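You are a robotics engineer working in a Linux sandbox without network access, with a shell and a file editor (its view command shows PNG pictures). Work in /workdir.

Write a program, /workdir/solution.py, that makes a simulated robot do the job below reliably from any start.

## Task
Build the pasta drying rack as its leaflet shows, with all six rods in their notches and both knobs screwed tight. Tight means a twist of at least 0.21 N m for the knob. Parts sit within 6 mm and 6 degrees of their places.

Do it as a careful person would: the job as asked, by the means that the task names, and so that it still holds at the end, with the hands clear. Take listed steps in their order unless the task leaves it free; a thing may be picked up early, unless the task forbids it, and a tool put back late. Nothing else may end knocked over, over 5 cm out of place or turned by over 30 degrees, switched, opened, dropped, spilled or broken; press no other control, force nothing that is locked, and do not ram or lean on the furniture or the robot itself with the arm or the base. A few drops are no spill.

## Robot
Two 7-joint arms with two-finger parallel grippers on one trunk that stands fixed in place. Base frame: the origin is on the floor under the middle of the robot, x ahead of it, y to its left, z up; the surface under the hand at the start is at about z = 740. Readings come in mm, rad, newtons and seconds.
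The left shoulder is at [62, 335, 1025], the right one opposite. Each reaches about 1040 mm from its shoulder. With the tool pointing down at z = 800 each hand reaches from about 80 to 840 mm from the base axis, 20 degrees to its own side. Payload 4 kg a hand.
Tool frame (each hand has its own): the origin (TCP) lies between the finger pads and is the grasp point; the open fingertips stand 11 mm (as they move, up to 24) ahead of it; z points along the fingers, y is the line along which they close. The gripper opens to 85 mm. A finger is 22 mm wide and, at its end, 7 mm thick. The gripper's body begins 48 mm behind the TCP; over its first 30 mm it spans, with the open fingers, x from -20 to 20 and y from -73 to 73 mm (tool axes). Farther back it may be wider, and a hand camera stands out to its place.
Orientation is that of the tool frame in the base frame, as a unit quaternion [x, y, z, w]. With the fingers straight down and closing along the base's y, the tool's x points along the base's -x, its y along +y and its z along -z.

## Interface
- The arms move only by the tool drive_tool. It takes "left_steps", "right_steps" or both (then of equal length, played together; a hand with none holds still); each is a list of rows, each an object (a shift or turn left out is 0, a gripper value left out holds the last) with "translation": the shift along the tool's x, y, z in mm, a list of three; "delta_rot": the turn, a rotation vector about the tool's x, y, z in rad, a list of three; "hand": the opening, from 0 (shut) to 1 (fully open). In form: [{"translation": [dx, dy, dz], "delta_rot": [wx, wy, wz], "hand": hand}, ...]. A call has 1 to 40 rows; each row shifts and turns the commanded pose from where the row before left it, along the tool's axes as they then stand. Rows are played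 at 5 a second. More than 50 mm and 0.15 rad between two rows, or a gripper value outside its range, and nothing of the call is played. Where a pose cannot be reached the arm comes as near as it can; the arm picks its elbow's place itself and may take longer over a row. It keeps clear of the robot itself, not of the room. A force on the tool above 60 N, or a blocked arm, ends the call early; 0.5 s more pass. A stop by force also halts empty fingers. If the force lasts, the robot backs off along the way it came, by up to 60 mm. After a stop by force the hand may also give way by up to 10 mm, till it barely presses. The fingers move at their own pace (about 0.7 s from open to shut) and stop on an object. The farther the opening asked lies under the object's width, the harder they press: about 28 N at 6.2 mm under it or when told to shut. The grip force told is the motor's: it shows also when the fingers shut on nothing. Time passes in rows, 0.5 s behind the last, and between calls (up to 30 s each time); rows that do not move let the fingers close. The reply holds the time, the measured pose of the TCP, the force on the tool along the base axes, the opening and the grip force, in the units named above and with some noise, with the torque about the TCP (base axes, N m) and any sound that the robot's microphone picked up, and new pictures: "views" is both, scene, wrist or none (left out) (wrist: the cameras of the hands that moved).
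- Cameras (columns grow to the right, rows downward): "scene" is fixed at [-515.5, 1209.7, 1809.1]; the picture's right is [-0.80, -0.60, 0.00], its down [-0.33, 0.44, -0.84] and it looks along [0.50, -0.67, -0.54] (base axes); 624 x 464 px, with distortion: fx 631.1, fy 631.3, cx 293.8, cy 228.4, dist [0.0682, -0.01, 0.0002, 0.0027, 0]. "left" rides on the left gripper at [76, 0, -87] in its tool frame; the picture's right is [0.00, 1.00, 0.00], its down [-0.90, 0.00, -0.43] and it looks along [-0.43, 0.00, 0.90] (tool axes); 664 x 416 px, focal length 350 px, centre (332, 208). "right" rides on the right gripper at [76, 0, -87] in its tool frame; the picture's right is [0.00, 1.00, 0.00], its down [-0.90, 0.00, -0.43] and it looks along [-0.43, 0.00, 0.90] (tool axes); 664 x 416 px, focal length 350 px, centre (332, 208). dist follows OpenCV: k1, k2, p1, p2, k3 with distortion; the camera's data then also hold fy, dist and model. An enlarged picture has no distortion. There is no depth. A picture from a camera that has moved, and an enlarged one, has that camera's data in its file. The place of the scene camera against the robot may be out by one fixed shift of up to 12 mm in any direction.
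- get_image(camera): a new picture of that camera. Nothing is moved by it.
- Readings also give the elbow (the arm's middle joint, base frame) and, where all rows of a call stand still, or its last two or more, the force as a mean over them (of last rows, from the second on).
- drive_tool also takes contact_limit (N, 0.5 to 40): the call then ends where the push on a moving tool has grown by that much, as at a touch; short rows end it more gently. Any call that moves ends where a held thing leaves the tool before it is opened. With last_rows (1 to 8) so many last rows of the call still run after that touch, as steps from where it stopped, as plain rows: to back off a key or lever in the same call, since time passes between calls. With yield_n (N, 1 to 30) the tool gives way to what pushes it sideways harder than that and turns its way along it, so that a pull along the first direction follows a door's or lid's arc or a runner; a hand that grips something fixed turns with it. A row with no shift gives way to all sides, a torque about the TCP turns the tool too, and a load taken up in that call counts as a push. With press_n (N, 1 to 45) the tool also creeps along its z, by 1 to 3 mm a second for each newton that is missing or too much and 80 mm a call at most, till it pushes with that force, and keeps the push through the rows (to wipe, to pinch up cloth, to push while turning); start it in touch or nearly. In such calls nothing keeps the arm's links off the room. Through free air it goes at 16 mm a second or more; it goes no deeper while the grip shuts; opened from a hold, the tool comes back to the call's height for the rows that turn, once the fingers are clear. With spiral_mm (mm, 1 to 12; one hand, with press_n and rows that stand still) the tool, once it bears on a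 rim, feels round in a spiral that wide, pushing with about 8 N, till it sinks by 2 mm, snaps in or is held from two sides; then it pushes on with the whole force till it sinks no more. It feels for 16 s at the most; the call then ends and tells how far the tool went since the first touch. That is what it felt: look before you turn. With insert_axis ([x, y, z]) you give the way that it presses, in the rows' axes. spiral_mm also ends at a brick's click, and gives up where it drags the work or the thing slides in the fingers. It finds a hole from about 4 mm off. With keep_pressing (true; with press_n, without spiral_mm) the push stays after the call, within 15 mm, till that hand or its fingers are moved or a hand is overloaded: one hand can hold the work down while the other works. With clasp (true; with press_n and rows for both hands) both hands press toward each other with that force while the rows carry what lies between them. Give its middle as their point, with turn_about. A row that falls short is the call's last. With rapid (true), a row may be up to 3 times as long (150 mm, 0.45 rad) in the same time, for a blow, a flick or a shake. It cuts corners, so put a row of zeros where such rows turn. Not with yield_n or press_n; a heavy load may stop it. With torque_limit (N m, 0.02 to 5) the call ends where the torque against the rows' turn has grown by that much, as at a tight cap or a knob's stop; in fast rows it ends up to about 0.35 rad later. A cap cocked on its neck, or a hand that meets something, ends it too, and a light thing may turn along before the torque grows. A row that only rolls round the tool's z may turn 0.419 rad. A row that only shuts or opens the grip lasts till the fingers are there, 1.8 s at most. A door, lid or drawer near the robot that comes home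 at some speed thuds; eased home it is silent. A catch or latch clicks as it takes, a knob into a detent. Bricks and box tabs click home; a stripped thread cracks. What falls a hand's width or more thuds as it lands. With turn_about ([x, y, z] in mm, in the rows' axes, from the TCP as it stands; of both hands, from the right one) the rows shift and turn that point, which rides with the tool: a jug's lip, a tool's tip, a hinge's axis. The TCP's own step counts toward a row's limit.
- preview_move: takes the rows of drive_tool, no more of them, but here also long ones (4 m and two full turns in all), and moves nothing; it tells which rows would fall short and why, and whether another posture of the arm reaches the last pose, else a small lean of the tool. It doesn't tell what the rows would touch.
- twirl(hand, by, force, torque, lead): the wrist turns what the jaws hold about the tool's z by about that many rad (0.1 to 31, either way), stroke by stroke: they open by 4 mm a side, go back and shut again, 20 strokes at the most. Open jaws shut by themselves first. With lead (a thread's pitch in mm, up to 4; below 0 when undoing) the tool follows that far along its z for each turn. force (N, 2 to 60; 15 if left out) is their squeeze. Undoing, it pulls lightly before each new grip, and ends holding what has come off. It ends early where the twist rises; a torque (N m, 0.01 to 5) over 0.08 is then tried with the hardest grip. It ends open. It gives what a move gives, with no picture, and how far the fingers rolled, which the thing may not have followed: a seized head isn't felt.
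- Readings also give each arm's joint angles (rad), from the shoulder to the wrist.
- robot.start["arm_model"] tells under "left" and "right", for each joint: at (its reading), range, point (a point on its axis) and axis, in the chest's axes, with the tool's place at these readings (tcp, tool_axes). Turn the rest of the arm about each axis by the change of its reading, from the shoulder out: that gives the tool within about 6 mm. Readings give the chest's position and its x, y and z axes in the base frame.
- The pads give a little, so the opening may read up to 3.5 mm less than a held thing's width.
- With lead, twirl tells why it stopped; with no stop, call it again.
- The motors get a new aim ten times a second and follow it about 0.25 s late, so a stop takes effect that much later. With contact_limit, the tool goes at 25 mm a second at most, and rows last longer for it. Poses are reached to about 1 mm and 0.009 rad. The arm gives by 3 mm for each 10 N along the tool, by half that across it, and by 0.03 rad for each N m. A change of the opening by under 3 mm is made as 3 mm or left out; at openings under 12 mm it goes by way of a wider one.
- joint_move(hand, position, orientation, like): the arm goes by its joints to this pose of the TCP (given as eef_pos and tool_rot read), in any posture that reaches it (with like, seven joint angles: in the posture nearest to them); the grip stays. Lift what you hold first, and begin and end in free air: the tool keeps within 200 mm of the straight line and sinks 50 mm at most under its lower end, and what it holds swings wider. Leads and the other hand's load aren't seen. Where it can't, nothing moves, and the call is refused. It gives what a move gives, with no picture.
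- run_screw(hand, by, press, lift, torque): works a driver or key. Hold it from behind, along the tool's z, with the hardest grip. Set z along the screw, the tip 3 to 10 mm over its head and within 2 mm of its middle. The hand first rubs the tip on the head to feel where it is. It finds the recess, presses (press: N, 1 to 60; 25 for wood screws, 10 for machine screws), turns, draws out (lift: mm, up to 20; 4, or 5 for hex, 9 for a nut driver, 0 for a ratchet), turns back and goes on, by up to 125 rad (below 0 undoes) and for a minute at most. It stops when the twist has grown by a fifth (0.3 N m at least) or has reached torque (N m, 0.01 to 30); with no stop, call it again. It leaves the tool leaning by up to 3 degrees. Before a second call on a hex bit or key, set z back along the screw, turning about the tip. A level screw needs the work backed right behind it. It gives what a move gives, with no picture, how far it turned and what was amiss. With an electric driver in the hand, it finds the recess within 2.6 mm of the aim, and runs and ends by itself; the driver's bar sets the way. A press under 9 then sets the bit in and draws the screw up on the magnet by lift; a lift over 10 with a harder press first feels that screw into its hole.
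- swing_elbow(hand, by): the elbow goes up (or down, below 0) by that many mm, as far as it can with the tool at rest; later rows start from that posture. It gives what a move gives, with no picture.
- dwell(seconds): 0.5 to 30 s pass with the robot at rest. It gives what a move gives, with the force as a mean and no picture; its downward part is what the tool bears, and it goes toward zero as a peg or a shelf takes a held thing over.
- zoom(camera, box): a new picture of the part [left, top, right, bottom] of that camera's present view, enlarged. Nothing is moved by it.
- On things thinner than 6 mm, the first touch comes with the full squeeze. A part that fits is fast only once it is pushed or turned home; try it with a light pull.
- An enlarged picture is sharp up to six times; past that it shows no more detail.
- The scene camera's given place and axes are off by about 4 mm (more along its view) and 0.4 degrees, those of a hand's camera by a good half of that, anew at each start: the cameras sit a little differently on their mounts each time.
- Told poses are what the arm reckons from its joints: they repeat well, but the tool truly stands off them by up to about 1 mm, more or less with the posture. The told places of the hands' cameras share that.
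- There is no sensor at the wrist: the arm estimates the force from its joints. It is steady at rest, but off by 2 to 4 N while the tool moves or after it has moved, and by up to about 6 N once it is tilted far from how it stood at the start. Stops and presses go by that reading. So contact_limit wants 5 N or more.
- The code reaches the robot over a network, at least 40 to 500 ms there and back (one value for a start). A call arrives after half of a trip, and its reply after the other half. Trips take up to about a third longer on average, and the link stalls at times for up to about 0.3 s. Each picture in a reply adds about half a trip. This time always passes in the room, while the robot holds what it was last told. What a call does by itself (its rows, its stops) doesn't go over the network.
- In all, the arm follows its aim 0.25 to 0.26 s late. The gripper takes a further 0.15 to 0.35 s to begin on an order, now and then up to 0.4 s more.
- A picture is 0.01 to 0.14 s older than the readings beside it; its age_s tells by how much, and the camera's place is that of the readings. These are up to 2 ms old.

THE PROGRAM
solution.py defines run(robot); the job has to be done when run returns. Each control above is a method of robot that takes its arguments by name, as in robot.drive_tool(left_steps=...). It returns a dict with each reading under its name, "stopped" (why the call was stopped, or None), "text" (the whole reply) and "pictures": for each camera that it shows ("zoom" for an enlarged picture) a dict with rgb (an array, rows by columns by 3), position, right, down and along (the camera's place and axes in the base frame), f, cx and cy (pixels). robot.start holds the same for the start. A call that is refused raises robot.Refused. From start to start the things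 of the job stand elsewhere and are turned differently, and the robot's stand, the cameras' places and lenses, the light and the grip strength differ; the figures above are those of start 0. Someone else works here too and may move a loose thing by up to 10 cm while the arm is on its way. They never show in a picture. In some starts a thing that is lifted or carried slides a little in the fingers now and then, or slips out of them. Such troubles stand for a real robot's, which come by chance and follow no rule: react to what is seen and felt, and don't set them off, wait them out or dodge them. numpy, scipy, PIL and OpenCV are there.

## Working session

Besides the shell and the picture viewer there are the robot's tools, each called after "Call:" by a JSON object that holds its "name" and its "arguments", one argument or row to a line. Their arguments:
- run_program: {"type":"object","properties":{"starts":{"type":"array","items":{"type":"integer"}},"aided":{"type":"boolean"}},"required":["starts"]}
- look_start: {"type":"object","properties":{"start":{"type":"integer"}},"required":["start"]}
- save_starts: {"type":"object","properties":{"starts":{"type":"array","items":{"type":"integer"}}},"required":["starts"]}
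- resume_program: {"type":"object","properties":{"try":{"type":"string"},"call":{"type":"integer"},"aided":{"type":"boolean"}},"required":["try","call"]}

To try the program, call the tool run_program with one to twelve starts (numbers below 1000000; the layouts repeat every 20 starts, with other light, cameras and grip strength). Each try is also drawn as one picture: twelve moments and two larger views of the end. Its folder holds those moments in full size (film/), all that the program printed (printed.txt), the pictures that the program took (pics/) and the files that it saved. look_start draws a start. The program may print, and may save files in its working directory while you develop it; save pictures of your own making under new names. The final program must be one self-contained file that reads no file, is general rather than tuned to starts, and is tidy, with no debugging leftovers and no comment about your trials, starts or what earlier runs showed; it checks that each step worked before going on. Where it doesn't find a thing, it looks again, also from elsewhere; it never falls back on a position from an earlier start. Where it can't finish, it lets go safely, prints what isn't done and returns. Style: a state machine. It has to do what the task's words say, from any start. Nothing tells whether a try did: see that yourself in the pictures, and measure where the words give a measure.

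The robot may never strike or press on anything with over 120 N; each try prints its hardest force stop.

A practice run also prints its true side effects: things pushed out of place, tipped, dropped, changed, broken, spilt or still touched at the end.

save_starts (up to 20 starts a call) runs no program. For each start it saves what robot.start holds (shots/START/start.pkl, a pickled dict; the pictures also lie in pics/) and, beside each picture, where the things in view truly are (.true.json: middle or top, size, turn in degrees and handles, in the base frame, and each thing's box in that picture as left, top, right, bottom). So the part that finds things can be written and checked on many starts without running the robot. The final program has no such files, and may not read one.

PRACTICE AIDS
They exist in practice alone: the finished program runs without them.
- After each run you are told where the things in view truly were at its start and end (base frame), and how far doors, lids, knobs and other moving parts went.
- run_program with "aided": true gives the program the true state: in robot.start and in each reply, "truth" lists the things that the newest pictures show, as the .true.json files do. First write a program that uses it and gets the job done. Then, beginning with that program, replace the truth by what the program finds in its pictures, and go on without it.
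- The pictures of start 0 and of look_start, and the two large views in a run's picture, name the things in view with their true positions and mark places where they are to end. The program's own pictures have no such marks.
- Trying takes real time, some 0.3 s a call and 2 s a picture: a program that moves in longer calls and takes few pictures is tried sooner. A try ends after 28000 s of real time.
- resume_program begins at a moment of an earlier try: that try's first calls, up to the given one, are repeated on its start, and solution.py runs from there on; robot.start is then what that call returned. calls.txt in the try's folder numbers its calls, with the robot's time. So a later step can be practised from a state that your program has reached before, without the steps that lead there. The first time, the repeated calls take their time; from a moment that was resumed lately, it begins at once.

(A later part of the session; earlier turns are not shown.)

```bash
cd /workdir; cat dev/p4_parts.py dev/p5_plan.py
```

```text
# ----------------------------------------------------------------------------
# The parts: how they are held, how they rest and where they belong
# ----------------------------------------------------------------------------

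TABLE_Z = 740.0
NEAREST_TABLE = 200.0
TRAY_Z = 750.0
BASE_HEIGHT = 54.0
FINGER_HALF_WIDTH = 11.0
KNOB_FLATS = 29.8
KNOB_OPENING = 45.0
CRADLE_X = np.arange(-141.0, 45.0, 37.0)


@dataclass(eq=False)
class Grasp:
    """The tool's pose in a part's frame, the pads' distance when shut and open, and how little it is liked."""
    tool: np.ndarray
    width: float
    opening: float
    cost: float
    seats: bool


def pinch(tip, approach, across, width, cost, play=11.0, seats=True):
    tool = frame(np.c_[np.cross(across, approach), across, approach], tip - fingertip(width) * approach)
    return Grasp(tool, width, width + play, cost, seats)


def bar_grasps(shape, faces, tilts, toes, middle=0.0, best_tilt=0.0, play=11.0):
    """Grasps across a bar from these faces, leaning along it, with the fingertips short of the far face by a toe."""
    along, half = shape.axis, np.rint(shape.extent)
    grasps = []
    for toe, face, tilt, flip in itertools.product(toes, faces, tilts, (1, -1)):
        cos, sin = np.cos(np.radians(tilt)), np.sin(np.radians(tilt))
        approach, across = -cos * face - sin * along, flip * np.cross(along, face)
        camera_high = best_tilt and np.cross(across, approach) @ along > 0
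        tip = middle * along + face * (toe - half @ abs(face) + FINGER_HALF_WIDTH * abs(sin))
        cost = abs(tilt - best_tilt) / 12 + (2.0 if camera_high else 0.0) + (toe - toes[0]) / 2
        grasps.append(pinch(tip, approach, across, 2 * half @ abs(across), cost, play))
    return grasps


def knob_grasps():
    """Grasps on two pairs of lobes, from the head to screw it on and from all round to turn it over; and on its faces."""
    grasps = []
    for phase, tilt in itertools.product(np.arange(22.5, 360, 45), range(-165, 181, 15)):
        rot = (turn("z", phase) @ turn("y", tilt))[:3, :3]
        depth = 7.0 if tilt == 0 else 6.0 if abs(tilt) % 90 == 0 else 3.0
        grasps.append(pinch(3 * UP - depth * rot[:, 2], -rot[:, 2], rot[:, 1], KNOB_FLATS,
                            min(abs(tilt), 45) / 15, seats=tilt == 0))
    for (x, y), flip in itertools.product(circle(1.0), (1, -1)):
        grasps.append(pinch(-6 * np.array([x, y, 0]), -np.array([x, y, 0]), flip * UP, 20.0, 3.0, seats=False))
    return grasps


@dataclass(eq=False)
class Kind:
    """A sort of part. Heights are over its seat."""
    name: str
    shape: Shape
    grasps: list
    twins: list  # turns after which it fits its place as before
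    rests: list  # its poses on a level top
    nose: list  # its points that go in first
    sights: list  # offsets of the tool (x, y, up) from which its place shows past it
    hover: float  # the height at which it passes over everything
    entry: float  # the height at which it has to fit
    home: float = 6.0  # the height below which it counts as in
    stop: float = -2.0  # the height down to which it is driven
    pace: float = 2.5  # the mm a row at which it is driven there
    play: tuple = (0.8, 0.7)  # the steps along the tool's x and y by which its way in is sought


def resting(shape, *turns):
    return [shift(z=-np.round(apply(rot, shape.corners)[:, 2].min())) @ rot for rot in turns]


HALF_TURNS = [LEVEL, turn("z", 180)]
POSTS = Kind("post", POST, bar_grasps(POST, (X, -X, Y, -Y), range(0, 56, 5), (3, 7), middle=-42.0, best_tilt=40.0),
             twins=HALF_TURNS, rests=resting(POST, turn("x", 90), turn("y", 90)),
             nose=[(0, 0, -112)], sights=[(0, 25, 0), (0, 0, -12)], hover=61.0, entry=36.0)
ARMS = Kind("notched arm", ARM, bar_grasps(ARM, (UP, -UP, X, -X), range(-45, 46, 15), (3, 7)),
            twins=[LEVEL], rests=resting(ARM, *[turn("y", roll) for roll in (0, 90, -90, 180)], turn("x", 90)),
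            nose=[(0, -10, -11), (0, 10, -11)], sights=[(-25, 36, 0), (-25, -36, -8)], hover=62.0, entry=29.0)
RODS = Kind("rod", ROD, bar_grasps(ROD, (Y,), range(-30, 31, 10), (-4.5, 1.2)),
            twins=[LEVEL, turn("y", 180)], rests=resting(ROD, turn("x", 90)),
            nose=[(0, 0, -110), (0, 0, 110)], sights=[(-75, 0, 0), (55, 0, -30)], hover=70.0, entry=12.0,
            home=4.5, play=(2.6, 1.3))
KEEPERS = Kind("keeper strip", KEEPER, bar_grasps(KEEPER, (UP,), range(-30, 31, 10), (-3, 1.2, 3), play=6.5),
               twins=HALF_TURNS, rests=resting(KEEPER, LEVEL),
               nose=[(0, -10, -5), (0, 10, -5)], sights=[(-25, 36, 0), (-25, -36, -10)], hover=42.0, entry=7.0,
               home=4.5)
KNOBS = Kind("knob", KNOB, knob_grasps(),
             twins=[turn("z", yaw) for yaw in range(0, 360, 45)],
             rests=resting(KNOB, LEVEL, *[turn("y", 90) @ turn("z", phase) for phase in np.arange(22.5, 360, 45)]),
             nose=[(0, 0, -10)], sights=[(-35, 25, 0), (-35, -25, -14)], hover=36.0, entry=12.0,
             home=9.0, stop=2.0, pace=1.0)
KINDS = (POSTS, ARMS, RODS, KEEPERS, KNOBS)


@dataclass(eq=False)
class Part:
    """A part, where it was last seen, the (hand, grasp) pairs that failed on it there, and whether it was seen well."""
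    kind: Kind
    pose: np.ndarray
    failed: tuple = ()
    sure: bool = True

    @property
    def body(self):
        return self.kind.shape, self.pose

    @property
    def corners(self):
        return apply(self.pose, self.kind.shape.corners)

    def normalise(self):
        """Of the poses that look alike, take the one whose own top is uppermost."""
        up = self.pose[2, :3]
        if self.kind is RODS:
            self.pose = self.pose @ turn("z", heading(up) - 90)
        elif self.kind is KEEPERS and up[2] < 0:
            self.pose = self.pose @ turn("y", 180)


@dataclass
class Tray:
    """One of the blue boards that the parts come on."""
    pose: np.ndarray
    fence: Shape

    def covers(self, points, margin=0.0):
        return (np.abs(apply(inv(self.pose), points)[:, :2]) < BOARD.extent[:2] + margin).all(1)

    def line_up(self, parts):
        """The rim's parallel edges are easily mistaken for each other; rods in their cradles settle its place."""
        rods = [apply(inv(self.pose), part.pose[:3, 3]) for part in parts if part.kind is RODS]
        misses = [min(x - CRADLE_X, key=abs) for x, y, z in rods if abs(y) < 20 and z < 25]
        if self.fence is CRADLES and len(misses) > 2:
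            self.pose = self.pose @ shift(np.median(misses))


@dataclass(eq=False)
class Slot:
    """A place in the rack, in the base's frame. Places of one step may be filled in any order."""
    step: int
    kind: Kind
    pose: np.ndarray
    end: int = 0
    part: Part = None
    tight: bool = False

    @property
    def done(self):
        return bool(self.part) and (self.tight or self.kind is not KNOBS)


def rack_slots():
    """The leaflet's steps. The rods go in from the middle outward, which keeps the loose arms balanced."""
    slots = []
    for step, kind, height in ((0, POSTS, 76), (1, ARMS, 155), (5, KEEPERS, 171), (6, KNOBS, 186)):
        slots += [Slot(step, kind, turn("z", 180 * end) @ shift(-SOCKET_X, 0, height), end) for end in (0, 1)]
    for y in NOTCH_Y:
        slots.append(Slot(2 + int(abs(y) // 34), RODS, shift(0, y, 160) @ turn("z", 90) @ turn("x", 90)))
    return sorted(slots, key=lambda slot: slot.step)


# ----------------------------------------------------------------------------
# The workplace: what stands where, ways through it, and choosing grasps
# ----------------------------------------------------------------------------

LIFT = 70.0
TRAVEL_MARGIN = 30.0
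NEAREST_WALL = -455.0
COVERED = 20.0
UNSLID = (3.5, 4.0)
REST = {"left": (-0.5, -0.2, 0.0, 1.2, 0.0, 1.2), "right": (0.0, -0.2, 0.0, 1.2, 0.0, 1.2)}


def room_shape(wall):
    """The robot's own mast with its head, the side wall, and the far wall with its shelf."""
    shape = Shape("room").solid((-300, -25, 0), (-30, 25, 2000)).solid((-300, -50, 1440), (30, 50, 2000))
    shape.solid((-300, -1200, 0), (1500, wall, 2000))
    return shape.solid((980, -900, 0), (1500, 1500, 2000)).solid((800, -900, 1200), (1500, 1500, 2000))


UNSEEN = Shape("anything not yet seen").solid((NEAREST_TABLE, -550, 0), (1200, 800, 810))
UNSEEN.solid((620, -550, 0), (1200, 800, 1010))
PEDESTAL_RADIUS = 75.0


@dataclass
class Access:
    """A way for a hand to hold a part at some pose; the empty hand comes and goes by the offset door."""
    hand: Hand
    grasp: Grasp
    pose: np.ndarray
    door: np.ndarray
    joints: np.ndarray
    cost: float


@dataclass
class Plan:
    """One carry of a part: into a slot or, without one, to a place where it can be gripped anew."""
    part: Part
    pick: Access
    put: Access
    slot: Slot


class Workplace:
    """What is known of the things on the table, and moves that keep clear of them."""

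    def __init__(self, robot):
        self.robot = robot
        self.hands = [Hand(robot, "left"), Hand(robot, "right")]
        elbow, _, tool = self.hands[1].arm.forward(self.hands[1].joints)
        self.room = room_shape(min(NEAREST_WALL, elbow[1] - 45, tool[1, 3] - 60))
        self.base, self.leaflet = None, None
        self.loose, self.trays = [], []
        self.slots = rack_slots()

    @property
    def built(self):
        return [slot.part for slot in self.slots if slot.part]

    def bodies(self, without=None):
        """The base and the parts that are in no hand, as (shape, pose)."""
        base = [] if self.base is None else [(BASE, self.base)]
        return base + [part.body for part in self.loose + self.built if part is not without]

    def screens(self, without=None):
        """What may hide a part from a camera."""
        return self.bodies(without) + [(LEAFLET, self.leaflet)]

    def open_slots(self):
        """The slots of the first step that is not done."""
        steps = [slot.step for slot in self.slots if not slot.done]
        return [slot for slot in self.slots if not slot.done and slot.step == steps[0]]

    def supports(self, slot):
        """The parts that a slot's part is to sit on, the one that shows best first."""
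        filled = {(each.kind, each.end): each.part for each in self.slots}
        if slot.kind is RODS:
            return [filled[ARMS, 0], filled[ARMS, 1]]
        kinds = {POSTS: (), ARMS: (POSTS,), KEEPERS: (ARMS, POSTS), KNOBS: (KEEPERS, POSTS)}[slot.kind]
        return [filled[kind, slot.end] for kind in kinds]

    def bears(self, slot):
        """Does another part sit on this slot's part?"""
        return any(other.part and slot.part in self.supports(other) for other in self.slots)

    def holds_up(self, part):
        """Does the part reach down to the table or to another thing, so that it can be resting there?"""
        balls = placed(part.pose, part_balls(part.kind.shape))
        return min((balls[:, 2] - balls[:, 3]).min() - TRAY_Z, Clutter(self.bodies()).gaps(balls).min()) < 20

    def seat(self, slot, like=LEVEL):
        """Where the slot's part is to sit on its supports as they stand: the twin pose nearest to like."""
        pose, parts = self.base @ slot.pose, self.supports(slot)
        if slot.kind is RODS:
            y = slot.pose[1, 3]
            near, far = apply(parts[0].pose, (-5, y, 5)), apply(parts[1].pose, (-5, -y, 5))
            skew = heading(far - near) - heading(pose[:3, 2])
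            pose = shift(*(near + far) / 2) @ turn("z", skew) @ frame(pose[:3, :3])
        elif parts:
            pose[:3, 3] = apply(parts[-1].pose, (0, 0, 97)) + (slot.pose[2, 3] - 173) * UP
        return nearest_twin(pose, slot.kind.twins, like)

    def misfit(self, slot, part):
        """How far a part is from the slot's seat, in mm and degrees; a rod or knob may be turned about its axis."""
        seat = self.seat(slot, part.pose)
        mm, degrees = gap(seat, part.pose)
        return mm, angle(seat[:3, 2], part.pose[:3, 2]) if part.kind in (RODS, KNOBS) else degrees

    def move_rack(self, change):
        self.base = change @ self.base
        for part in self.built:
            part.pose = change @ part.pose

    def clutter(self, without=None):
        fixed = [(tray.fence, tray.pose) for tray in self.trays] + [(self.room, LEVEL)]
        fixed.append((UNSEEN, LEVEL) if self.leaflet is None else (LEAFLET, self.leaflet))
        return Clutter(self.bodies(without) + fixed)

    def pedestal_gaps(self, balls):
        offsets = [balls[..., :3] - hand.arm.shoulder for hand in self.hands]
        distances = [np.hypot(norm(each[..., :2]), np.maximum(each[..., 2], 0)) for each in offsets]
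        return np.minimum(*distances) - PEDESTAL_RADIUS - balls[..., 3]

    def other(self, hand):
        return self.hands[hand is self.hands[0]]

    def gaps(self, hand, postures):
        """The least gap between the arm, with what it holds, and anything else, in each posture."""
        own = hand_balls(round(hand.width))
        if hand.load:
            swings = [turn("y", swing) @ hand.load.pose for swing in ((0,) if hand.load.sure else (0, 45, 90, -45))]
            own = np.vstack([own, *(placed(pose, part_balls(hand.load.kind.shape)) for pose in swings)])
        balls = []
        for joints in postures:
            elbow, wrist, tool = hand.arm.forward(joints)
            balls.append(np.vstack([placed(tool, own), link_balls(hand.arm.shoulder, elbow, wrist)]))
        balls = np.array(balls)
        other = self.other(hand)
        elbow, wrist, tool = other.arm.forward(np.r_[REST[other.side], 0.0])
        idle = np.vstack([link_balls(other.arm.shoulder, elbow, wrist), link_balls(wrist, wrist, tool[:3, 3])[6:]])
        between = (norm(balls[..., None, :3] - idle[:, :3]) - idle[:, 3]).min(-1) - balls[..., 3] - 20
        least = np.min([self.clutter().gaps(balls), balls[..., 2] - balls[..., 3] - TRAY_Z, between], (0, 2))
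        return np.minimum(least, self.pedestal_gaps(balls[:, :len(own)]).min(1) + TRAVEL_MARGIN / 2)

    def posture(self, hand, tool):
        """The easiest clear posture for a pose in free air, and its cost; None if there is none."""
        joints, _, strain = hand.arm.solve(tool)
        strain = strain + 0.25 * np.abs(joints - hand.joints).max(1)
        order = [k for k in np.argsort(strain)[:8] if np.isfinite(strain[k])]
        for k, room in zip(order, self.gaps(hand, joints[order]) if order else ()):
            if room > TRAVEL_MARGIN:
                return joints[k], strain[k]
        return None

    def within_reach(self, hand, tool, margin=8.0):
        """Can the tool go straight to this nearby pose?"""
        joints, _, strain = hand.arm.solve(tool)
        change = np.where(np.isfinite(strain), np.abs(joints - hand.joints).max(1), np.inf)
        if change.min() > 0.9:
            return False
        return self.gaps(hand, np.linspace(hand.joints, joints[np.argmin(change)], 5)[1:]).min() > margin

    def detours(self, hand, joints):
        """Postures near this one that stand higher or farther back."""
        tool = hand.arm.forward(joints)[2]
        found = []
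        for pose in ([shift(z=rise) @ tool for rise in (60, 130, 210, 300)]
                     + [shift(z=rise) @ tool @ shift(z=-130) for rise in (0, 130)]):
            options, _, strain = hand.arm.solve(pose)
            change = np.abs(options - joints).max(1)
            for k in {np.argmin(change + share * strain) for share in (0.1, 1.0)}:
                if np.isfinite(strain[k]) and change[k] < 1.8:
                    found.append(options[k])
        found += [joints - (0, back, 0, out, 0, 0, 0) for back, out in ((0.3, 0), (0.6, 0), (0, 0.6), (0.3, 0.8), (0.6, 0.4))
                  if joints[3] - out > 0.2]
        return [joints] + [each for each in found if hand.arm.is_regular(each)]

    def route(self, hand, goal):
        """The shortest chain of postures to the goal whose straight joint paths keep clear."""
        start = hand.joints
        outs, ins = self.detours(hand, start), self.detours(hand, goal)
        ends = self.gaps(hand, [start, goal]) - 3
        checked = {}

        def slack(a, b):
            """The margin that a leg keeps, apart from what it cannot keep near the route's ends."""
            if (id(a), id(b)) not in checked:
                path = np.linspace(a, b, int(np.abs(b - a).max() / 0.05) + 2)
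                gaps = self.gaps(hand, path)
                excused = gaps >= np.minimum(*[end + 50 * np.abs(path - q).max(1) for end, q in zip(ends, (start, goal))])
                checked[id(a), id(b)] = gaps[~excused].min(initial=np.inf)
            return checked[id(a), id(b)]

        tall = [np.r_[REST[hand.side], end[6]] for end in (start, goal)]
        chains = [[start] + [a] * (a is not start) + between + [b] * (b is not goal) + [goal]
                  for a in outs for b in ins for between in ([], tall)]
        chains.sort(key=lambda chain: (np.abs(np.diff(chain, axis=0)).max(1) + 0.3).sum())
        margins = TRAVEL_MARGIN * np.array((1.7, 1, 0.5) if hand.load else (1, 0.5))
        for margin, chain in itertools.product(margins, chains):
            if all(slack(a, b) >= margin for a, b in zip(chain, chain[1:])):
                return chain
        raise Blocked(f"no clear way for the {hand.side} arm")

    def travel(self, hand, tool, like):
        """Take the tool through free air to a pose, in about this posture, after the other arm has made room."""
        options, _, strain = hand.arm.solve(tool)
        if not np.isfinite(strain).any():
            raise Blocked(f"a pose is out of the {hand.side} arm's reach")
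        self.park(self.other(hand))
        self.follow(hand, tool, options[np.argmin(np.where(np.isfinite(strain), norm(options - like), np.inf))])

    def visit(self, hand, vantages):
        """Go, with open fingers, to the first of these vantages to which there is a way; was there one?"""
        for _, tool, joints in vantages[:5]:
            with contextlib.suppress(Blocked):
                self.travel(hand, tool, joints)
                hand.grip(85)
                return True
        return False

    def follow(self, hand, tool, joints):
        for station in self.route(hand, joints)[1:-1]:
            hand.stride(station)
        hand.stride(joints, tool)

    def park(self, hand):
        """Stand an idle arm up tall, out of the other's way."""
        joints = np.r_[REST[hand.side], np.clip(hand.joints[6], -1.6, 1.6)]
        if np.abs(hand.joints - joints)[[1, 3, 5]].max() > 0.2:
            self.follow(hand, hand.arm.forward(joints)[2], joints)

    def vantages(self, hand, target, reach, yaws=range(0, 360, 30), leans=(0,), bearings=(0,)):
        """The reachable ones of these poses to look at the target from, easiest first: (cost, tool, joints)."""
        options = []
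        for yaw, lean, bearing in itertools.product(yaws, leans, bearings):
            tool = hand.viewpoint(target, reach, yaw, lean, bearing)
            if found := self.posture(hand, tool):
                options.append((found[1], tool, found[0]))
        return sorted(options, key=lambda option: option[0])

    def access(self, hand, grasp, shape, pose, rise, clutter):
        """Can the hand hold a part at this pose, stand higher by rise with it, and come and go without it?"""
        tool = pose @ grasp.tool
        if tool[2, 2] > -0.3 or abs(tool[2, 1]) > 0.6:
            return None
        joints, elbows, strain = hand.arm.solve(tool)
        if not np.isfinite(strain).any():
            return None
        heights = apply(pose, shape.corners)[:, 2]
        doors = [LIFT * UP]
        if heights.max() > tool[2, 3] + 40:
            doors = [25 * UP - 45 * unit(tool[:3, 2] * (1, 1, 0)), (heights.max() + 45 - tool[2, 3]) * UP]
        own = hand_balls(grasp.opening)
        fingers = own[:, 3] < 8
        floor = self.ground(apply(tool, own[:, :3]), 4.0) + np.where(fingers, 0.3, 5.0)
        for door in doors:
            tools = [tool, shift(z=rise) @ tool, shift(*door) @ tool]
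            solutions = [(joints, elbows, strain)] + [hand.arm.solve(each) for each in tools[1:]]
            worst = np.max([np.where(np.abs(each[0] - joints).max(1) < 1, each[2], np.inf) for each in solutions], 0)
            if not np.isfinite(worst).any():
                continue
            balls = np.array([placed(each, own) for each in tools])
            room = clutter.gaps(balls) - np.where(fingers, 0.5, 5.0)
            if min(room.min(), (balls[..., 2] - balls[..., 3] - floor).min(), self.pedestal_gaps(balls).min()) < 0:
                continue
            tightness = 2.0 / (1 + room[:, fingers].min()) + 10.0 / (5 + room[:, ~fingers].min())
            for k in np.argsort(worst)[:4]:
                links = [link_balls(hand.arm.shoulder, solution[1][k], each[:3, 3] - hand.arm.wrist * each[:3, 2])
                         for solution, each in zip(solutions, tools)]
                if np.isfinite(worst[k]) and clutter.gaps(np.array(links)).min() > 20:
                    return Access(hand, grasp, pose, door, joints[k], worst[k] + tightness + grasp.cost / 2)
        return None

    def accesses(self, kind, poses, rise, pairs, clutter):
        """The best access to any of the poses for each of the pairs (hand, grasp) that has one."""
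        found = {}
        for pair, pose in itertools.product(pairs, poses):
            access = self.access(*pair, kind.shape, pose, rise, clutter)
            if access and (pair not in found or access.cost < found[pair].cost):
                found[pair] = access
        return found

    def as_held(self, access, pose, rise):
        """The access for the part as it now sits in the hand; None if it has slid so that there is none."""
        hand, shape = access.hand, access.hand.load.kind.shape
        grasp = replace(access.grasp, tool=inv(hand.load.pose))
        if within(gap(grasp.tool, access.grasp.tool), UNSLID):
            return access
        return None if shape is KNOB else self.access(hand, grasp, shape, pose, rise, self.clutter())

    def seat_accesses(self, slot, pairs, clutter):
        poses = [self.base @ slot.pose @ twin for twin in slot.kind.twins]
        return self.accesses(slot.kind, poses, slot.kind.hover, [pair for pair in pairs if pair[1].seats], clutter)

    def pick_accesses(self, part):
        pairs = [pair for pair in itertools.product(self.hands, part.kind.grasps) if pair not in part.failed]
        clutter = self.clutter(part)
        found = self.accesses(part.kind, [part.pose], LIFT, pairs, clutter)
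        if clutter.gaps(placed(shift(z=15) @ part.pose, part_balls(part.kind.shape))).min() < -5:
            for access in found.values():
                access.cost += COVERED
        return found

    def direct_plan(self, parts, slots):
        """The cheapest way to take one of the parts to one of the slots in a single grip."""
        plans = []
        picks = {part: self.pick_accesses(part) for part in parts}
        pairs = list(dict.fromkeys(pair for found in picks.values() for pair in found))
        for slot in slots:
            seats = self.seat_accesses(slot, pairs, self.clutter(parts[0] if len(parts) == 1 else None))
            plans += [Plan(part, found[pair], seats[pair], slot)
                      for part, found in picks.items() for pair in found if pair in seats]
        return min(plans, key=lambda plan: plan.pick.cost + plan.put.cost, default=None)

    def tightening_plan(self, slot):
        """A grip on a knob that sits on its stud."""
        pairs = [(hand, grasp) for hand in self.hands for grasp in KNOBS.grasps if grasp.seats]
        found = self.accesses(KNOBS, [slot.part.pose], LIFT, pairs, self.clutter(slot.part)).values()
        return min((Plan(slot.part, each, each, slot) for each in found), key=lambda plan: plan.pick.cost, default=None)

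    def ground(self, points, margin=0.0):
        """The height of the top under the points."""
        heights = np.full(len(points), TABLE_Z)
        for tray in self.trays:
            heights[tray.covers(points, margin)] = TRAY_Z
        return heights

    def free_rests(self, part):
        """Poses in which the part could be laid down, at a few free and level places that lie well apart."""
        clutter, balls = self.clutter(part), part_balls(part.kind.shape)
        grid = np.array([(x, y, TRAY_Z + 10, 0) for x in range(330, 600, 20) for y in range(-100, 620, 20)], float)
        rim = np.array([(x, y, 0) for x, y in circle(16, 4)])
        front = max((tray.pose[0, 3] - BOARD.extent[0] for tray in self.trays), default=330) + 20
        poses, spots = [], []
        for spot in grid[np.argsort(norm(grid[:, :2] - (440, 300)) / 5 - np.minimum(clutter.gaps(grid), 70))]:
            if len(spots) == 7 or any(norm(spot - taken) < 70 for taken in spots):
                continue
            count = len(poses)
            for yaw, rest in itertools.product(range(0, 360, 30), part.kind.rests):
                pose = shift(*spot[:2], self.ground(spot[None, :3])[0]) @ turn("z", yaw) @ rest
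                body = placed(pose, balls)
                under = (body[:, None, :3] + rim).reshape(-1, 3)
                if np.ptp(self.ground(under)) == 0 and under[:, 0].min() > front and clutter.gaps(body).min() > 14:
                    poses.append(pose)
            if len(poses) > count:
                spots.append(spot)
        return poses

    def regrasp_plan(self, part, slots):
        """The first leg of the shortest chain of picking up and laying down that ends in one of the slots."""
        kind, clutter, rests = part.kind, self.clutter(part), self.free_rests(part)
        pairs = list(itertools.product(self.hands, kind.grasps))
        picks = self.pick_accesses(part)
        first_legs = [self.accesses(kind, [pose], LIFT, picks, clutter) for pose in rests]
        to_go = {}
        for slot in slots:
            for pair, access in self.seat_accesses(slot, pairs, clutter).items():
                to_go[pair] = min(to_go.get(pair, np.inf), access.cost)
        for _ in range(3):
            plans, farther = [], dict(to_go)
            onward = [min((to_go[pair] + access.cost for pair, access
                           in self.accesses(kind, [pose], LIFT, to_go, clutter).items()), default=np.inf)
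                      for pose in rests]
            for cost, legs in zip(onward, first_legs):
                plans += [(cost + picks[pair].cost + leg.cost + leg.pose[2, 3] / 25, Plan(part, picks[pair], leg, None))
                          for pair, leg in legs.items() if np.isfinite(cost)]
            if plans:
                return min(plans, key=lambda plan: plan[0])[1]
            for cost, pose in zip(onward, rests):
                for pair, access in self.accesses(kind, [pose], LIFT, pairs * int(np.isfinite(cost)), clutter).items():
                    farther[pair] = min(farther.get(pair, np.inf), cost + access.cost)
            to_go = farther
        return None
```

```bash
cd /workdir; cat dev/p6_find.py
```

```text
# ----------------------------------------------------------------------------
# Finding things on the table
# ----------------------------------------------------------------------------

SURE, SEEN, LIKELY = 0.66, 0.55, 0.45  # shares of a shape's edges that pictures bear out
IN_SIGHT = 150.0  # the length of edge that tells whether a bar is there


def ramp(values, low, high):
    return np.clip((values - low) / (high - low), 0, 1)


class Plane:
    """Pictures laid flat on a level plane: for each cell its edge, how light it is and what colour it has."""

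    CELL = 2.0
    XS, YS = np.arange(150, 860, CELL), np.arange(-520, 800, CELL)

    def __init__(self, views, z, screens=()):
        points = np.stack(np.broadcast_arrays(self.XS, self.YS[:, None], z), -1)
        layers = sum(self.lay_flat(view, points, screens) for view in views)
        layers /= np.maximum(layers[..., :1], 1)
        left, top, width, height = cv2.boundingRect((layers[..., 0] > 0).astype(np.uint8))
        self.layers = layers[top:top + height + 1, left:left + width + 1]
        self.corner = np.array([self.XS[left], self.YS[top]])
        self.z = z

    @staticmethod
    def lay_flat(view, points, screens):
        coarse = points[1::3, 1::3]
        seen = view.sees(coarse.reshape(-1, 3), screens).reshape(coarse.shape[:2]).astype(np.uint8)
        seen = cv2.resize(cv2.erode(seen, np.ones((2, 2))), points.shape[1::-1], interpolation=cv2.INTER_NEAREST) > 0
        pixels = np.clip(view.project(points)[0], -9, 9999)
        colour = np.log(view.sample(view.smooth, pixels) - 12)
        gx, gy = (cv2.Sobel(colour, -1, *order) / 8 for order in ((1, 0), (0, 1)))
        power = (gx ** 2 + gy ** 2).sum(-1) + 0.07 ** 2
        warmth, light = cv2.split(view.sample(view.tones, pixels))
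        layers = [seen, (gx ** 2 - gy ** 2).sum(-1) / power, 2 * (gx * gy).sum(-1) / power,
                  ramp(warmth, -0.42, -0.25), ramp(-warmth, 0.48, 0.62) * ramp(light, -0.9, -0.5), light]
        return np.stack(layers, -1).astype(np.float32) * seen[..., None]

    def sweep(self, yaws, scores, count, apart):
        """The best (score, pose) of some score maps over all places and yaws, lying well apart."""
        found = []
        for yaw in yaws:
            rot = turn("z", -yaw)[:2, :2]
            corners = np.array([(0, 0), (1, 0), (0, 1), (1, 1)]) * self.layers.shape[1::-1] @ rot.T
            size = np.ceil(np.ptp(corners, axis=0)).astype(int)
            layers = [cv2.warpAffine(self.layers[..., k:k + 3], np.c_[rot, -corners.min(0)], size) for k in (0, 3)]
            score = scores(Layers(*cv2.split(layers[0]), *cv2.split(layers[1]), yaw))
            rows, columns = np.nonzero((score >= cv2.dilate(score, np.ones((7, 25)))) & (score > 0.1))
            for k in np.argsort(-score[rows, columns])[:count]:
                x, y = self.corner + self.CELL * ((columns[k], rows[k]) + corners.min(0)) @ rot
                found.append((score[rows[k], columns[k]], shift(x, y, self.z) @ turn("z", yaw)))
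        return distinct(found, apart)[:count]


def distinct(found, apart):
    """The best of scored poses, leaving out those within apart = (along, across, degrees) of a better one."""
    kept, inverses = [], np.empty((0, 4, 4))
    for score, pose in sorted(found, key=lambda each: -each[0]):
        offsets = np.abs(inverses @ pose)
        if not (np.c_[offsets[:, :2, 3], np.degrees(np.arctan2(offsets[:, 1, 0], offsets[:, 0, 0]))] <= apart).all(1).any():
            kept.append((score, pose))
            inverses = np.r_[inverses, [inv(pose)]]
    return kept


class Layers:
    """A plane's maps, turned so that a yaw runs along their rows. What no picture shows counts as undecided."""

    def __init__(self, seen, cos, sin, wood, blue, light, yaw):
        edge = cos * np.float32(np.cos(np.radians(2 * yaw))) + sin * np.float32(np.sin(np.radians(2 * yaw)))
        unseen = 1 - seen
        self.along = cv2.dilate(np.maximum(-edge, 0), np.ones((2, 1))) + 0.25 * unseen
        self.across = cv2.dilate(np.maximum(edge, 0), np.ones((1, 2))) + 0.25 * unseen
        self.seen, self.wood, self.blue, self.light = seen, wood + 0.5 * unseen, blue + 0.3 * unseen, light

    @staticmethod
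    def mean(layer, length, width, *offsets):
        """The mean over a rectangle round each cell, or one map for each offset (mm) of the rectangle."""
        mean = cv2.blur(layer, [2 * int(side / Plane.CELL / 2) + 1 for side in (length, width)])
        return [np.roll(mean, (round(-y / Plane.CELL), round(-x / Plane.CELL)), (0, 1)) for x, y in offsets] or mean

    def outline(self, length, width, slack=0):
        """How well the sides and ends of a rectangle show."""
        sides = self.mean(self.along, 0.85 * length, 0, (0, width / 2), (0, -width / 2))
        across = cv2.dilate(self.across, np.ones((1, int(2 * slack / Plane.CELL) + 1)))
        ends = self.mean(across, 0, 0.8 * width, (length / 2, 0), (-length / 2, 0))
        return np.sqrt(np.abs(sides[0] * sides[1])) * (0.4 + 0.3 * (ends[0] + ends[1]))

    def base(self):
        return self.outline(280, 170, 2) * self.mean(self.wood, 270, 160)

    def board(self):
        return self.outline(330, 260, 2) * ramp(self.mean(self.blue, 320, 250), 0.05, 0.35)

    def bar(self):
        return np.max([self.outline(222, width, 8) * self.mean(self.wood, 200, width - 5) ** 2
                       for width in (12, 20, 24, 28, 36)], 0)

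    def leaflet(self):
        """Its lower edge runs across the rows, with the table before it and at both ends."""
        front, sheet = self.mean(self.wood, 12, 400, (-9, 0), (9, 0))
        ends = self.mean(self.wood, 12, 30, (9, 228), (9, -228))
        table = self.mean(self.wood, 40, 60, (-25, 0))[0]
        return np.maximum(front - sheet, 0) * (1 + ends[0] + ends[1]) / 3 * table * (1 - self.mean(self.blue, 40, 400, (25, 0))[0])

    def knob(self):
        """A grey spot on the table, darker or less like wood than what is round it."""
        light, wood, blue = (self.mean(layer, 20, 20) for layer in (self.light, self.wood, self.blue))
        darker = np.tanh(3 * (self.mean(self.light, 6, 6, *circle(25, 12)) - light))
        contrast = np.maximum(darker, 0.8 * (self.mean(self.wood, 6, 6, *circle(25, 12)) - wood)).mean(0)
        table = ramp(self.mean(self.wood + self.blue, 80, 80), 0.2, 0.55)
        return contrast * table * (1 - wood) * (1 - 0.5 * blue) * self.mean(self.seen, 24, 24) ** 2


def best_fit(views, shape, guesses, deviation, screens):
    """The best of the fits from these guesses, of which the likeliest are fitted a second time."""
    fits = sorted((Fit(views, shape, guess, deviation, screens) for guess in guesses), key=Fit.gain)
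    return max((Fit(views, shape, fit.pose, deviation / 2, screens) for fit in fits[-3:]), key=Fit.gain)


def level_fit(views, shape, guess, screens):
    """The fit of a thing that stands flat on the table."""
    return best_fit(views, shape, [guess], spread((4, 4, 1.5), (0.2, 0.2, 1.5)), screens)


def find_boards(views):
    places = Plane(views, TRAY_Z).sweep(np.arange(-21, 22, 1.5), Layers.board, 2, (250, 200, 90))
    fits = [level_fit(views, BOARD, pose, ()) for _, pose in places]
    return [Tray(fit.pose, CRADLES if fit.pose[1, 3] < 50 else RIM) for fit in fits if fit.support > 0.4]


def find_leaflet(views):
    places = Plane(views, TABLE_Z).sweep(np.arange(-36, 37, 1.5), Layers.leaflet, 6, (60, 300, 90))
    return next((pose @ turn("z", -90) @ turn("x", -29) for _, pose in places if pose[0, 3] > 520), None)


def find_base(views, guesses, cargo, screens):
    """The base's fit, near one of the guesses or anywhere else; cargo is what stands on it, in its frame."""
    places = Plane(views, TABLE_Z + 18, screens).sweep(np.arange(0, 180, 1.5), Layers.base, 4, (40, 40, 15))
    fits = [level_fit(views, BASE, guess, screens + [(shape, guess @ pose) for shape, pose in cargo])
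            for guess in guesses + [pose @ shift(z=36) for _, pose in places]]
    return max(fits, key=Fit.merit, default=None)


def bar_places(views, z, screens):
    """Where some bar seems to lie with its top at about this height, likeliest first: the top's middle, x along it."""
    found = []
    for view in views:
        found += Plane([view], z, screens).sweep(range(0, 180, 2), Layers.bar, 14, (70, 12, 12))
    return [pose for _, pose in distinct(found, (25, 10, 6))]


@functools.cache
def lying(kind):
    """A bar's ways to lie with its top in the origin and its length along x."""
    ways = [turn("z", flip - heading(rest[:3, :3] @ kind.shape.axis)) @ shift(z=-2 * rest[2, 3]) @ rest
            for rest in kind.rests for flip in (0, 180) if rest[2, 3] < 20]
    return ways[:1] if kind in (RODS, KEEPERS) else ways


def fit_bar(views, kind, guesses, along, across, degrees, screens):
    """The best fit from these guesses, with deviations along and across the bar and of its direction."""
    axis = kind.shape.axis
    deviation = spread(np.where(axis, along, across), np.where(axis, 6.0, degrees))
    return best_fit(views, kind.shape, guesses, deviation, screens)


def levelled(views, fit, screens):
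    """A bar's roll shows poorly, and one that lies mostly lies on a side: prefer such a fit if it is about as good."""
    shape, up = fit.shape, fit.pose[2, :3]
    if shape is ROD or abs(up @ shape.axis) > 0.5:
        return fit
    sides = np.eye(3)[shape.axis == 0]
    roll = np.radians((heading(sides @ up) + 45) % 90 - 45)
    guess = fit.pose @ twist(np.r_[0, 0, 0, roll * np.cross(*sides)])
    level = best_fit(views, shape, [guess], spread(3.5, 1.0 - 0.3 * shape.axis), screens)
    return level if level.gain() > 0.85 * fit.gain() else fit


def refit(views, part, screens):
    """Fit a part anew, also as it might be mistaken: a bar end for end, rolled over or shifted along."""
    if part.kind is KNOBS:
        guesses = [part.pose @ turn("z", phase) for phase in (-15, 0, 15)]
        return best_fit(views, KNOB, guesses, spread(2.5, (5, 5, 6)), screens)
    turns = [frame((inv(lying(part.kind)[0]) @ way)[:3, :3]) for way in lying(part.kind)]
    guesses = [part.pose @ shift(*slide * part.kind.shape.axis) @ rot for slide in (-11, 0, 11) for rot in turns]
    return levelled(views, fit_bar(views, part.kind, guesses, 4.0, 3.0, 1.2, screens), screens)


def confirm(views, part, screens):
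    """Fit a part that should lie within a few millimetres of where it is thought to be."""
    if part.kind is KNOBS:
        return refit(views, part, screens)
    return levelled(views, best_fit(views, part.kind.shape, [part.pose], spread(2.5, 1.3), screens), screens)


def likeness(views, kind, fit, screens):
    """How well a fitted bar shows in wide pictures: by its edges, and by being of its own sort of wood all over."""
    offsets = np.diag(kind.shape.extent * (1 - kind.shape.axis)) / 2
    points = apply(fit.pose, (part_balls(kind.shape)[:, None, :3] + np.r_[offsets, -offsets]).reshape(-1, 3))
    tones = np.vstack([view.sample(view.tones, view.project(points[:, None])[0])[view.sees(points, screens), 0]
                       for view in views])
    if len(tones) < len(points) / 2:
        return 0.0
    pale = ramp(np.median(tones @ (2, 1)), -0.65, -0.1)
    wood = ramp(tones[:, 0], -0.42, -0.28).mean()
    return fit.merit() * wood * min(1.0, 0.4 + 1.2 * (1 - pale if kind is ARMS else pale))


def overlap(points, bodies):
    """Do many of these points lie in one of the bodies?"""
    return any((Clutter([body]).gaps(np.c_[points, np.zeros(len(points))]) < 5).mean() > 0.4 for body in bodies)


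def select(scored, wanted, bodies, least):
    """Of scored parts the best that take up no other thing's room, and no more of a kind than are wanted."""
    parts = []
    for score, part in sorted(scored, key=lambda each: -each[0]):
        core = apply(part.pose, part_balls(part.kind.shape)[:, :3])
        if (score > least and part.kind in lacking(wanted, parts)
                and not overlap(core, bodies + [other.body for other in parts])):
            parts.append(part)
    return parts


def lacking(wanted, parts):
    """The wanted kinds (one entry for each part) that are left when these parts are counted."""
    return list((Counter(wanted) - Counter(part.kind for part in parts)).elements())


def find_bars(views, wanted, z, tilt, screens, rivals):
    """Bars of the wanted kinds at about this height and up to about this tilt, or better ones of the scored rivals."""
    line = np.linspace(-100, 100, 9)[:, None] * X - 7 * UP
    scored = list(rivals)
    for place in bar_places(views, z, screens)[:12 + 2 * len(wanted)]:
        sure = select(scored, wanted, screens, SURE)
        if not overlap(apply(place, line), screens + [part.body for part in sure]):
            for kind in dict.fromkeys(lacking(wanted, sure)):
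                fit = fit_bar(views, kind, [place @ way for way in lying(kind)], 8.0, 3.5 + tilt, tilt, screens)
                scored.append((likeness(views, kind, fit, screens), Part(kind, fit.pose)))
    parts = select(scored, wanted, screens, LIKELY)
    for part in parts:
        part.pose = refit(views, part, screens + [other.body for other in parts if other is not part]).pose
    return parts


def dark_ball(views, middle, reach, screens=()):
    """Where within reach of this point the pictures best show a knob's dark outline, and how well."""
    steps = np.linspace(-reach, reach, 23)
    points = middle + np.stack(np.meshgrid(steps, steps, steps), -1).reshape(-1, len(steps), 3)
    scores = []
    for view in views:
        if not view.sees(middle + 14 * np.r_[np.eye(3), -np.eye(3)[:2]], screens).all():
            continue
        pixels, depth = view.project(points)
        zoom, corner = 2 * depth.mean() / view.focal, view.project(middle)[0]
        patch = cv2.warpAffine(view.smooth[..., 0], np.c_[zoom * np.eye(2), 130 - zoom * corner], (260, 260),
                               borderMode=cv2.BORDER_REPLICATE)
        slope = np.dstack([cv2.Sobel(np.log(cv2.blur(patch, (2, 2))), -1, *order) for order in ((1, 0), (0, 1))])
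        rim = 0
        for ray in np.array(circle(1.0)):
            stretch = cv2.line(np.zeros((75, 75), np.uint8), *np.rint(37 + np.outer((28, 36), ray)).astype(int), 1)
            rim += cv2.dilate(np.tanh(np.maximum(slope @ ray, 0) * max(0.75, 0.6 * zoom)) ** 2, stretch, borderValue=0)
        scores.append(view.sample(cv2.blur(rim / 24, (5, 5)), 130 + zoom * (pixels - corner)))
    if not scores:
        return 0.0, middle
    score = np.mean(scores, 0) * (1 - 0.05 * (norm(points - middle) / reach) ** 2)
    return score.max(), points.reshape(-1, 3)[np.argmax(score)]


def find_knobs(views, z, screens):
    """What may be knobs at about this height, scored; how they lie takes a closer look."""
    scored = []
    for spot, place in Plane(views, z, screens).sweep([0], Layers.knob, 8, (25, 25, 90)):
        outline, middle = dark_ball(views, place[:3, 3], 16, screens)
        if middle[0] > NEAREST_TABLE + 10:
            scored.append((np.sqrt(spot * outline), Part(KNOBS, shift(*middle), sure=False)))
    return scored


def fit_knob(views, middle, screens):
    """The fit of a knob that lies any way round near this point."""
    for reach in (28, 8):
        middle = dark_ball(views, middle, reach)[1]
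    turns = [turn("z", yaw) @ turn("y", tilt) @ turn("z", phase) for tilt in range(0, 181, 30) for phase in (0, 22.5)
             for yaw in np.linspace(0, 360, max(1, round(12 * np.sin(np.radians(tilt)))), endpoint=False)]
    return best_fit(views, KNOB, [shift(*middle) @ rot for rot in turns], spread(1.8, (9, 9, 7)), screens)


class Finder:
    """Looks over the table and tells the workplace what lies where."""

    TARGETS = {"right": [(510, -290), (390, -140)],
               "left": [(620, 130), (430, 120), (390, 350), (390, 560), (560, 480)]}

    def __init__(self, place):
        self.place = place
        self.uncalibrated = list(place.hands)
        self.surveys = 0
        self.phantoms = []

    def survey(self):
        place = self.place
        sights = self.overview()
        views = [view for _, view in sights]
        self.find_rack(views)
        for hand in list(self.uncalibrated):
            self.calibrate(hand)
        for hand, view in sights:
            view.camera = view.tool @ hand.mount
        self.find_parts(views)
        self.find_trays(views)

    def overview(self):
        """Wide pictures of the whole table, (hand, view); each time from somewhat other places."""
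        place, sights = self.place, []
        aside = np.array([*circle(35, 5)[2 * self.surveys % 5], 0]) * (self.surveys > 0)
        self.surveys += 1
        for hand in reversed(place.hands):
            targets = [((*target, TRAY_Z) + aside, 450) for target in self.TARGETS[hand.side]]
            if hand.side == "left" and place.built:
                targets += [(apply(place.base, (x, 0, 150)), 330) for x in (-70, 70)]
            for target, reach in targets:
                if place.visit(hand, place.vantages(hand, target, reach, (165, 180, 195), (0, 10, 20), (180,))):
                    sights.append((hand, hand.look()))
        return sights

    def find_rack(self, views):
        place = self.place
        leaflet = find_leaflet(views)
        place.leaflet = place.leaflet if leaflet is None else leaflet
        if place.leaflet is None:
            raise Lost("the leaflet is not in sight")
        cargo = [(part.kind.shape, inv(place.base) @ part.pose) for part in place.built]
        fit = find_base(views, [] if place.base is None else [place.base], cargo, [(LEAFLET, place.leaflet)])
        if not fit or fit.support < 0.4:
            raise Lost("the base is not in sight")
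        if place.base is None:
            place.base = fit.pose
        place.move_rack(nearest_twin(fit.pose, HALF_TURNS, place.base) @ inv(place.base))

    def calibrate(self, hand):
        """Look at the base from all round to learn how the camera sits on the hand."""
        place, views = self.place, []
        middle = place.base[:3, 3] - 15 * UP
        for yaw, reach, bearings in ((0, 300, (180,)), (90, 240, (90, 135)), (180, 300, (180, 0)), (270, 240, (270, 225))):
            yaws = (yaw - 20, yaw, yaw + 20)
            options = (place.vantages(hand, middle, reach, yaws, (15, 30), bearings)
                       or place.vantages(hand, middle, reach + 40, yaws, (20, 40), (heading(hand.arm.shoulder - middle),)))
            if place.visit(hand, options):
                views.append(hand.look())
        pose = calibrate(hand, views, BASE, place.base, spread((5, 5, 1), (0.15, 0.15, 3)))
        place.move_rack(pose @ inv(place.base))
        self.uncalibrated.remove(hand)

    def find_trays(self, views):
        known = {tray.fence: tray for tray in self.place.trays}
        for tray in find_boards(views):
            if tray.fence not in known or gap(tray.pose, known[tray.fence].pose)[0] > 10:
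                known[tray.fence] = tray
                tray.line_up(self.place.loose)
        self.place.trays = list(known.values())

    def find_parts(self, views):
        """Find again the parts that lie where they did or in their seats, then search for the others."""
        place = self.place
        for slot in place.slots:
            if slot.part and slot.kind is not KNOBS and not place.bears(slot):
                fit = confirm(views, slot.part, place.screens(slot.part))
                if fit.length > IN_SIGHT and fit.support < LIKELY:
                    slot.part = None
        wanted = [slot.kind for slot in place.slots if not slot.part]
        seated = [Part(slot.kind, place.seat(slot), sure=False) for slot in place.open_slots()]
        scored = [self.recognise(views, part) for part in place.loose + seated if part.kind is not KNOBS]
        scored += [(1.0, Part(KNOBS, part.pose, part.failed, sure=False)) for part in place.loose if part.kind is KNOBS]
        place.loose = select(scored, wanted, [], SURE)
        for z, tilt in ((TRAY_Z + 19, 1.5), (TRAY_Z + 30, 6.0), (place.base[2, 3] + 175, 5.0), (TRAY_Z + 55, 9.0)):
            if bars := [kind for kind in lacking(wanted, place.loose) if kind is not KNOBS]:
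                place.loose += filter(place.holds_up, find_bars(views, bars, z, tilt, place.screens(), scored))
        for z in (TRAY_Z + 10, place.base[2, 3] + 185):
            if knobs := [kind for kind in lacking(wanted, place.loose) if kind is KNOBS]:
                scored = [(score * 0.8 ** sum(norm(part.pose[:3, 3] - each) < 25 for each in self.phantoms), part)
                          for score, part in find_knobs(views, z, place.screens()) if place.holds_up(part)]
                place.loose += select(scored, knobs, place.screens(), LIKELY)

    def recognise(self, views, part):
        """How well wide pictures show a bar where it is thought to be, and the bar as they show it."""
        screens = self.place.screens(part)
        fit = confirm(views, part, screens)
        return likeness(views, part.kind, fit, screens), Part(part.kind, fit.pose, part.failed, part.sure)

    def close_views(self, points, reach, screens=()):
        """Up to three enlarged pictures of the points from well different sides, past the screens."""
        place, middle = self.place, points.mean(0)
        hand = place.hands[int(middle[1] < -100)]
        options = [option for option in place.vantages(hand, middle, reach, range(60, 301, 40), (15, 35), range(0, 360, 45))
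                   if not any(hidden(shape, pose, (option[1] @ hand.mount)[:3, 3], middle[None] + 20 * UP)[0]
                              for shape, pose in screens)]
        views = []
        while len(views) < 3 and place.visit(hand, sorted(options, key=lambda each: each[0] + norm(each[2] - hand.joints))):
            views.append(hand.look(points))
            options = [option for option in options
                       if angle(views[-1].camera[:3, 3] - middle, (option[1] @ hand.mount)[:3, 3] - middle) > 32]
        return views

    def inspect(self, part):
        """Take a close look at a part; is it there?"""
        screens, middle = self.place.screens(part), part.pose[:3, 3]
        if part.kind is KNOBS:
            fit = fit_knob(self.close_views(middle + 32 * np.r_[np.eye(3), -np.eye(3)], 220, screens), middle, screens)
        else:
            fit = refit(self.close_views(part.corners, 280, screens), part, screens)
        if fit.merit() < SEEN:
            self.phantoms.append(middle)
            return False
        part.pose, part.sure = fit.pose, True
        part.normalise()
        return True
```

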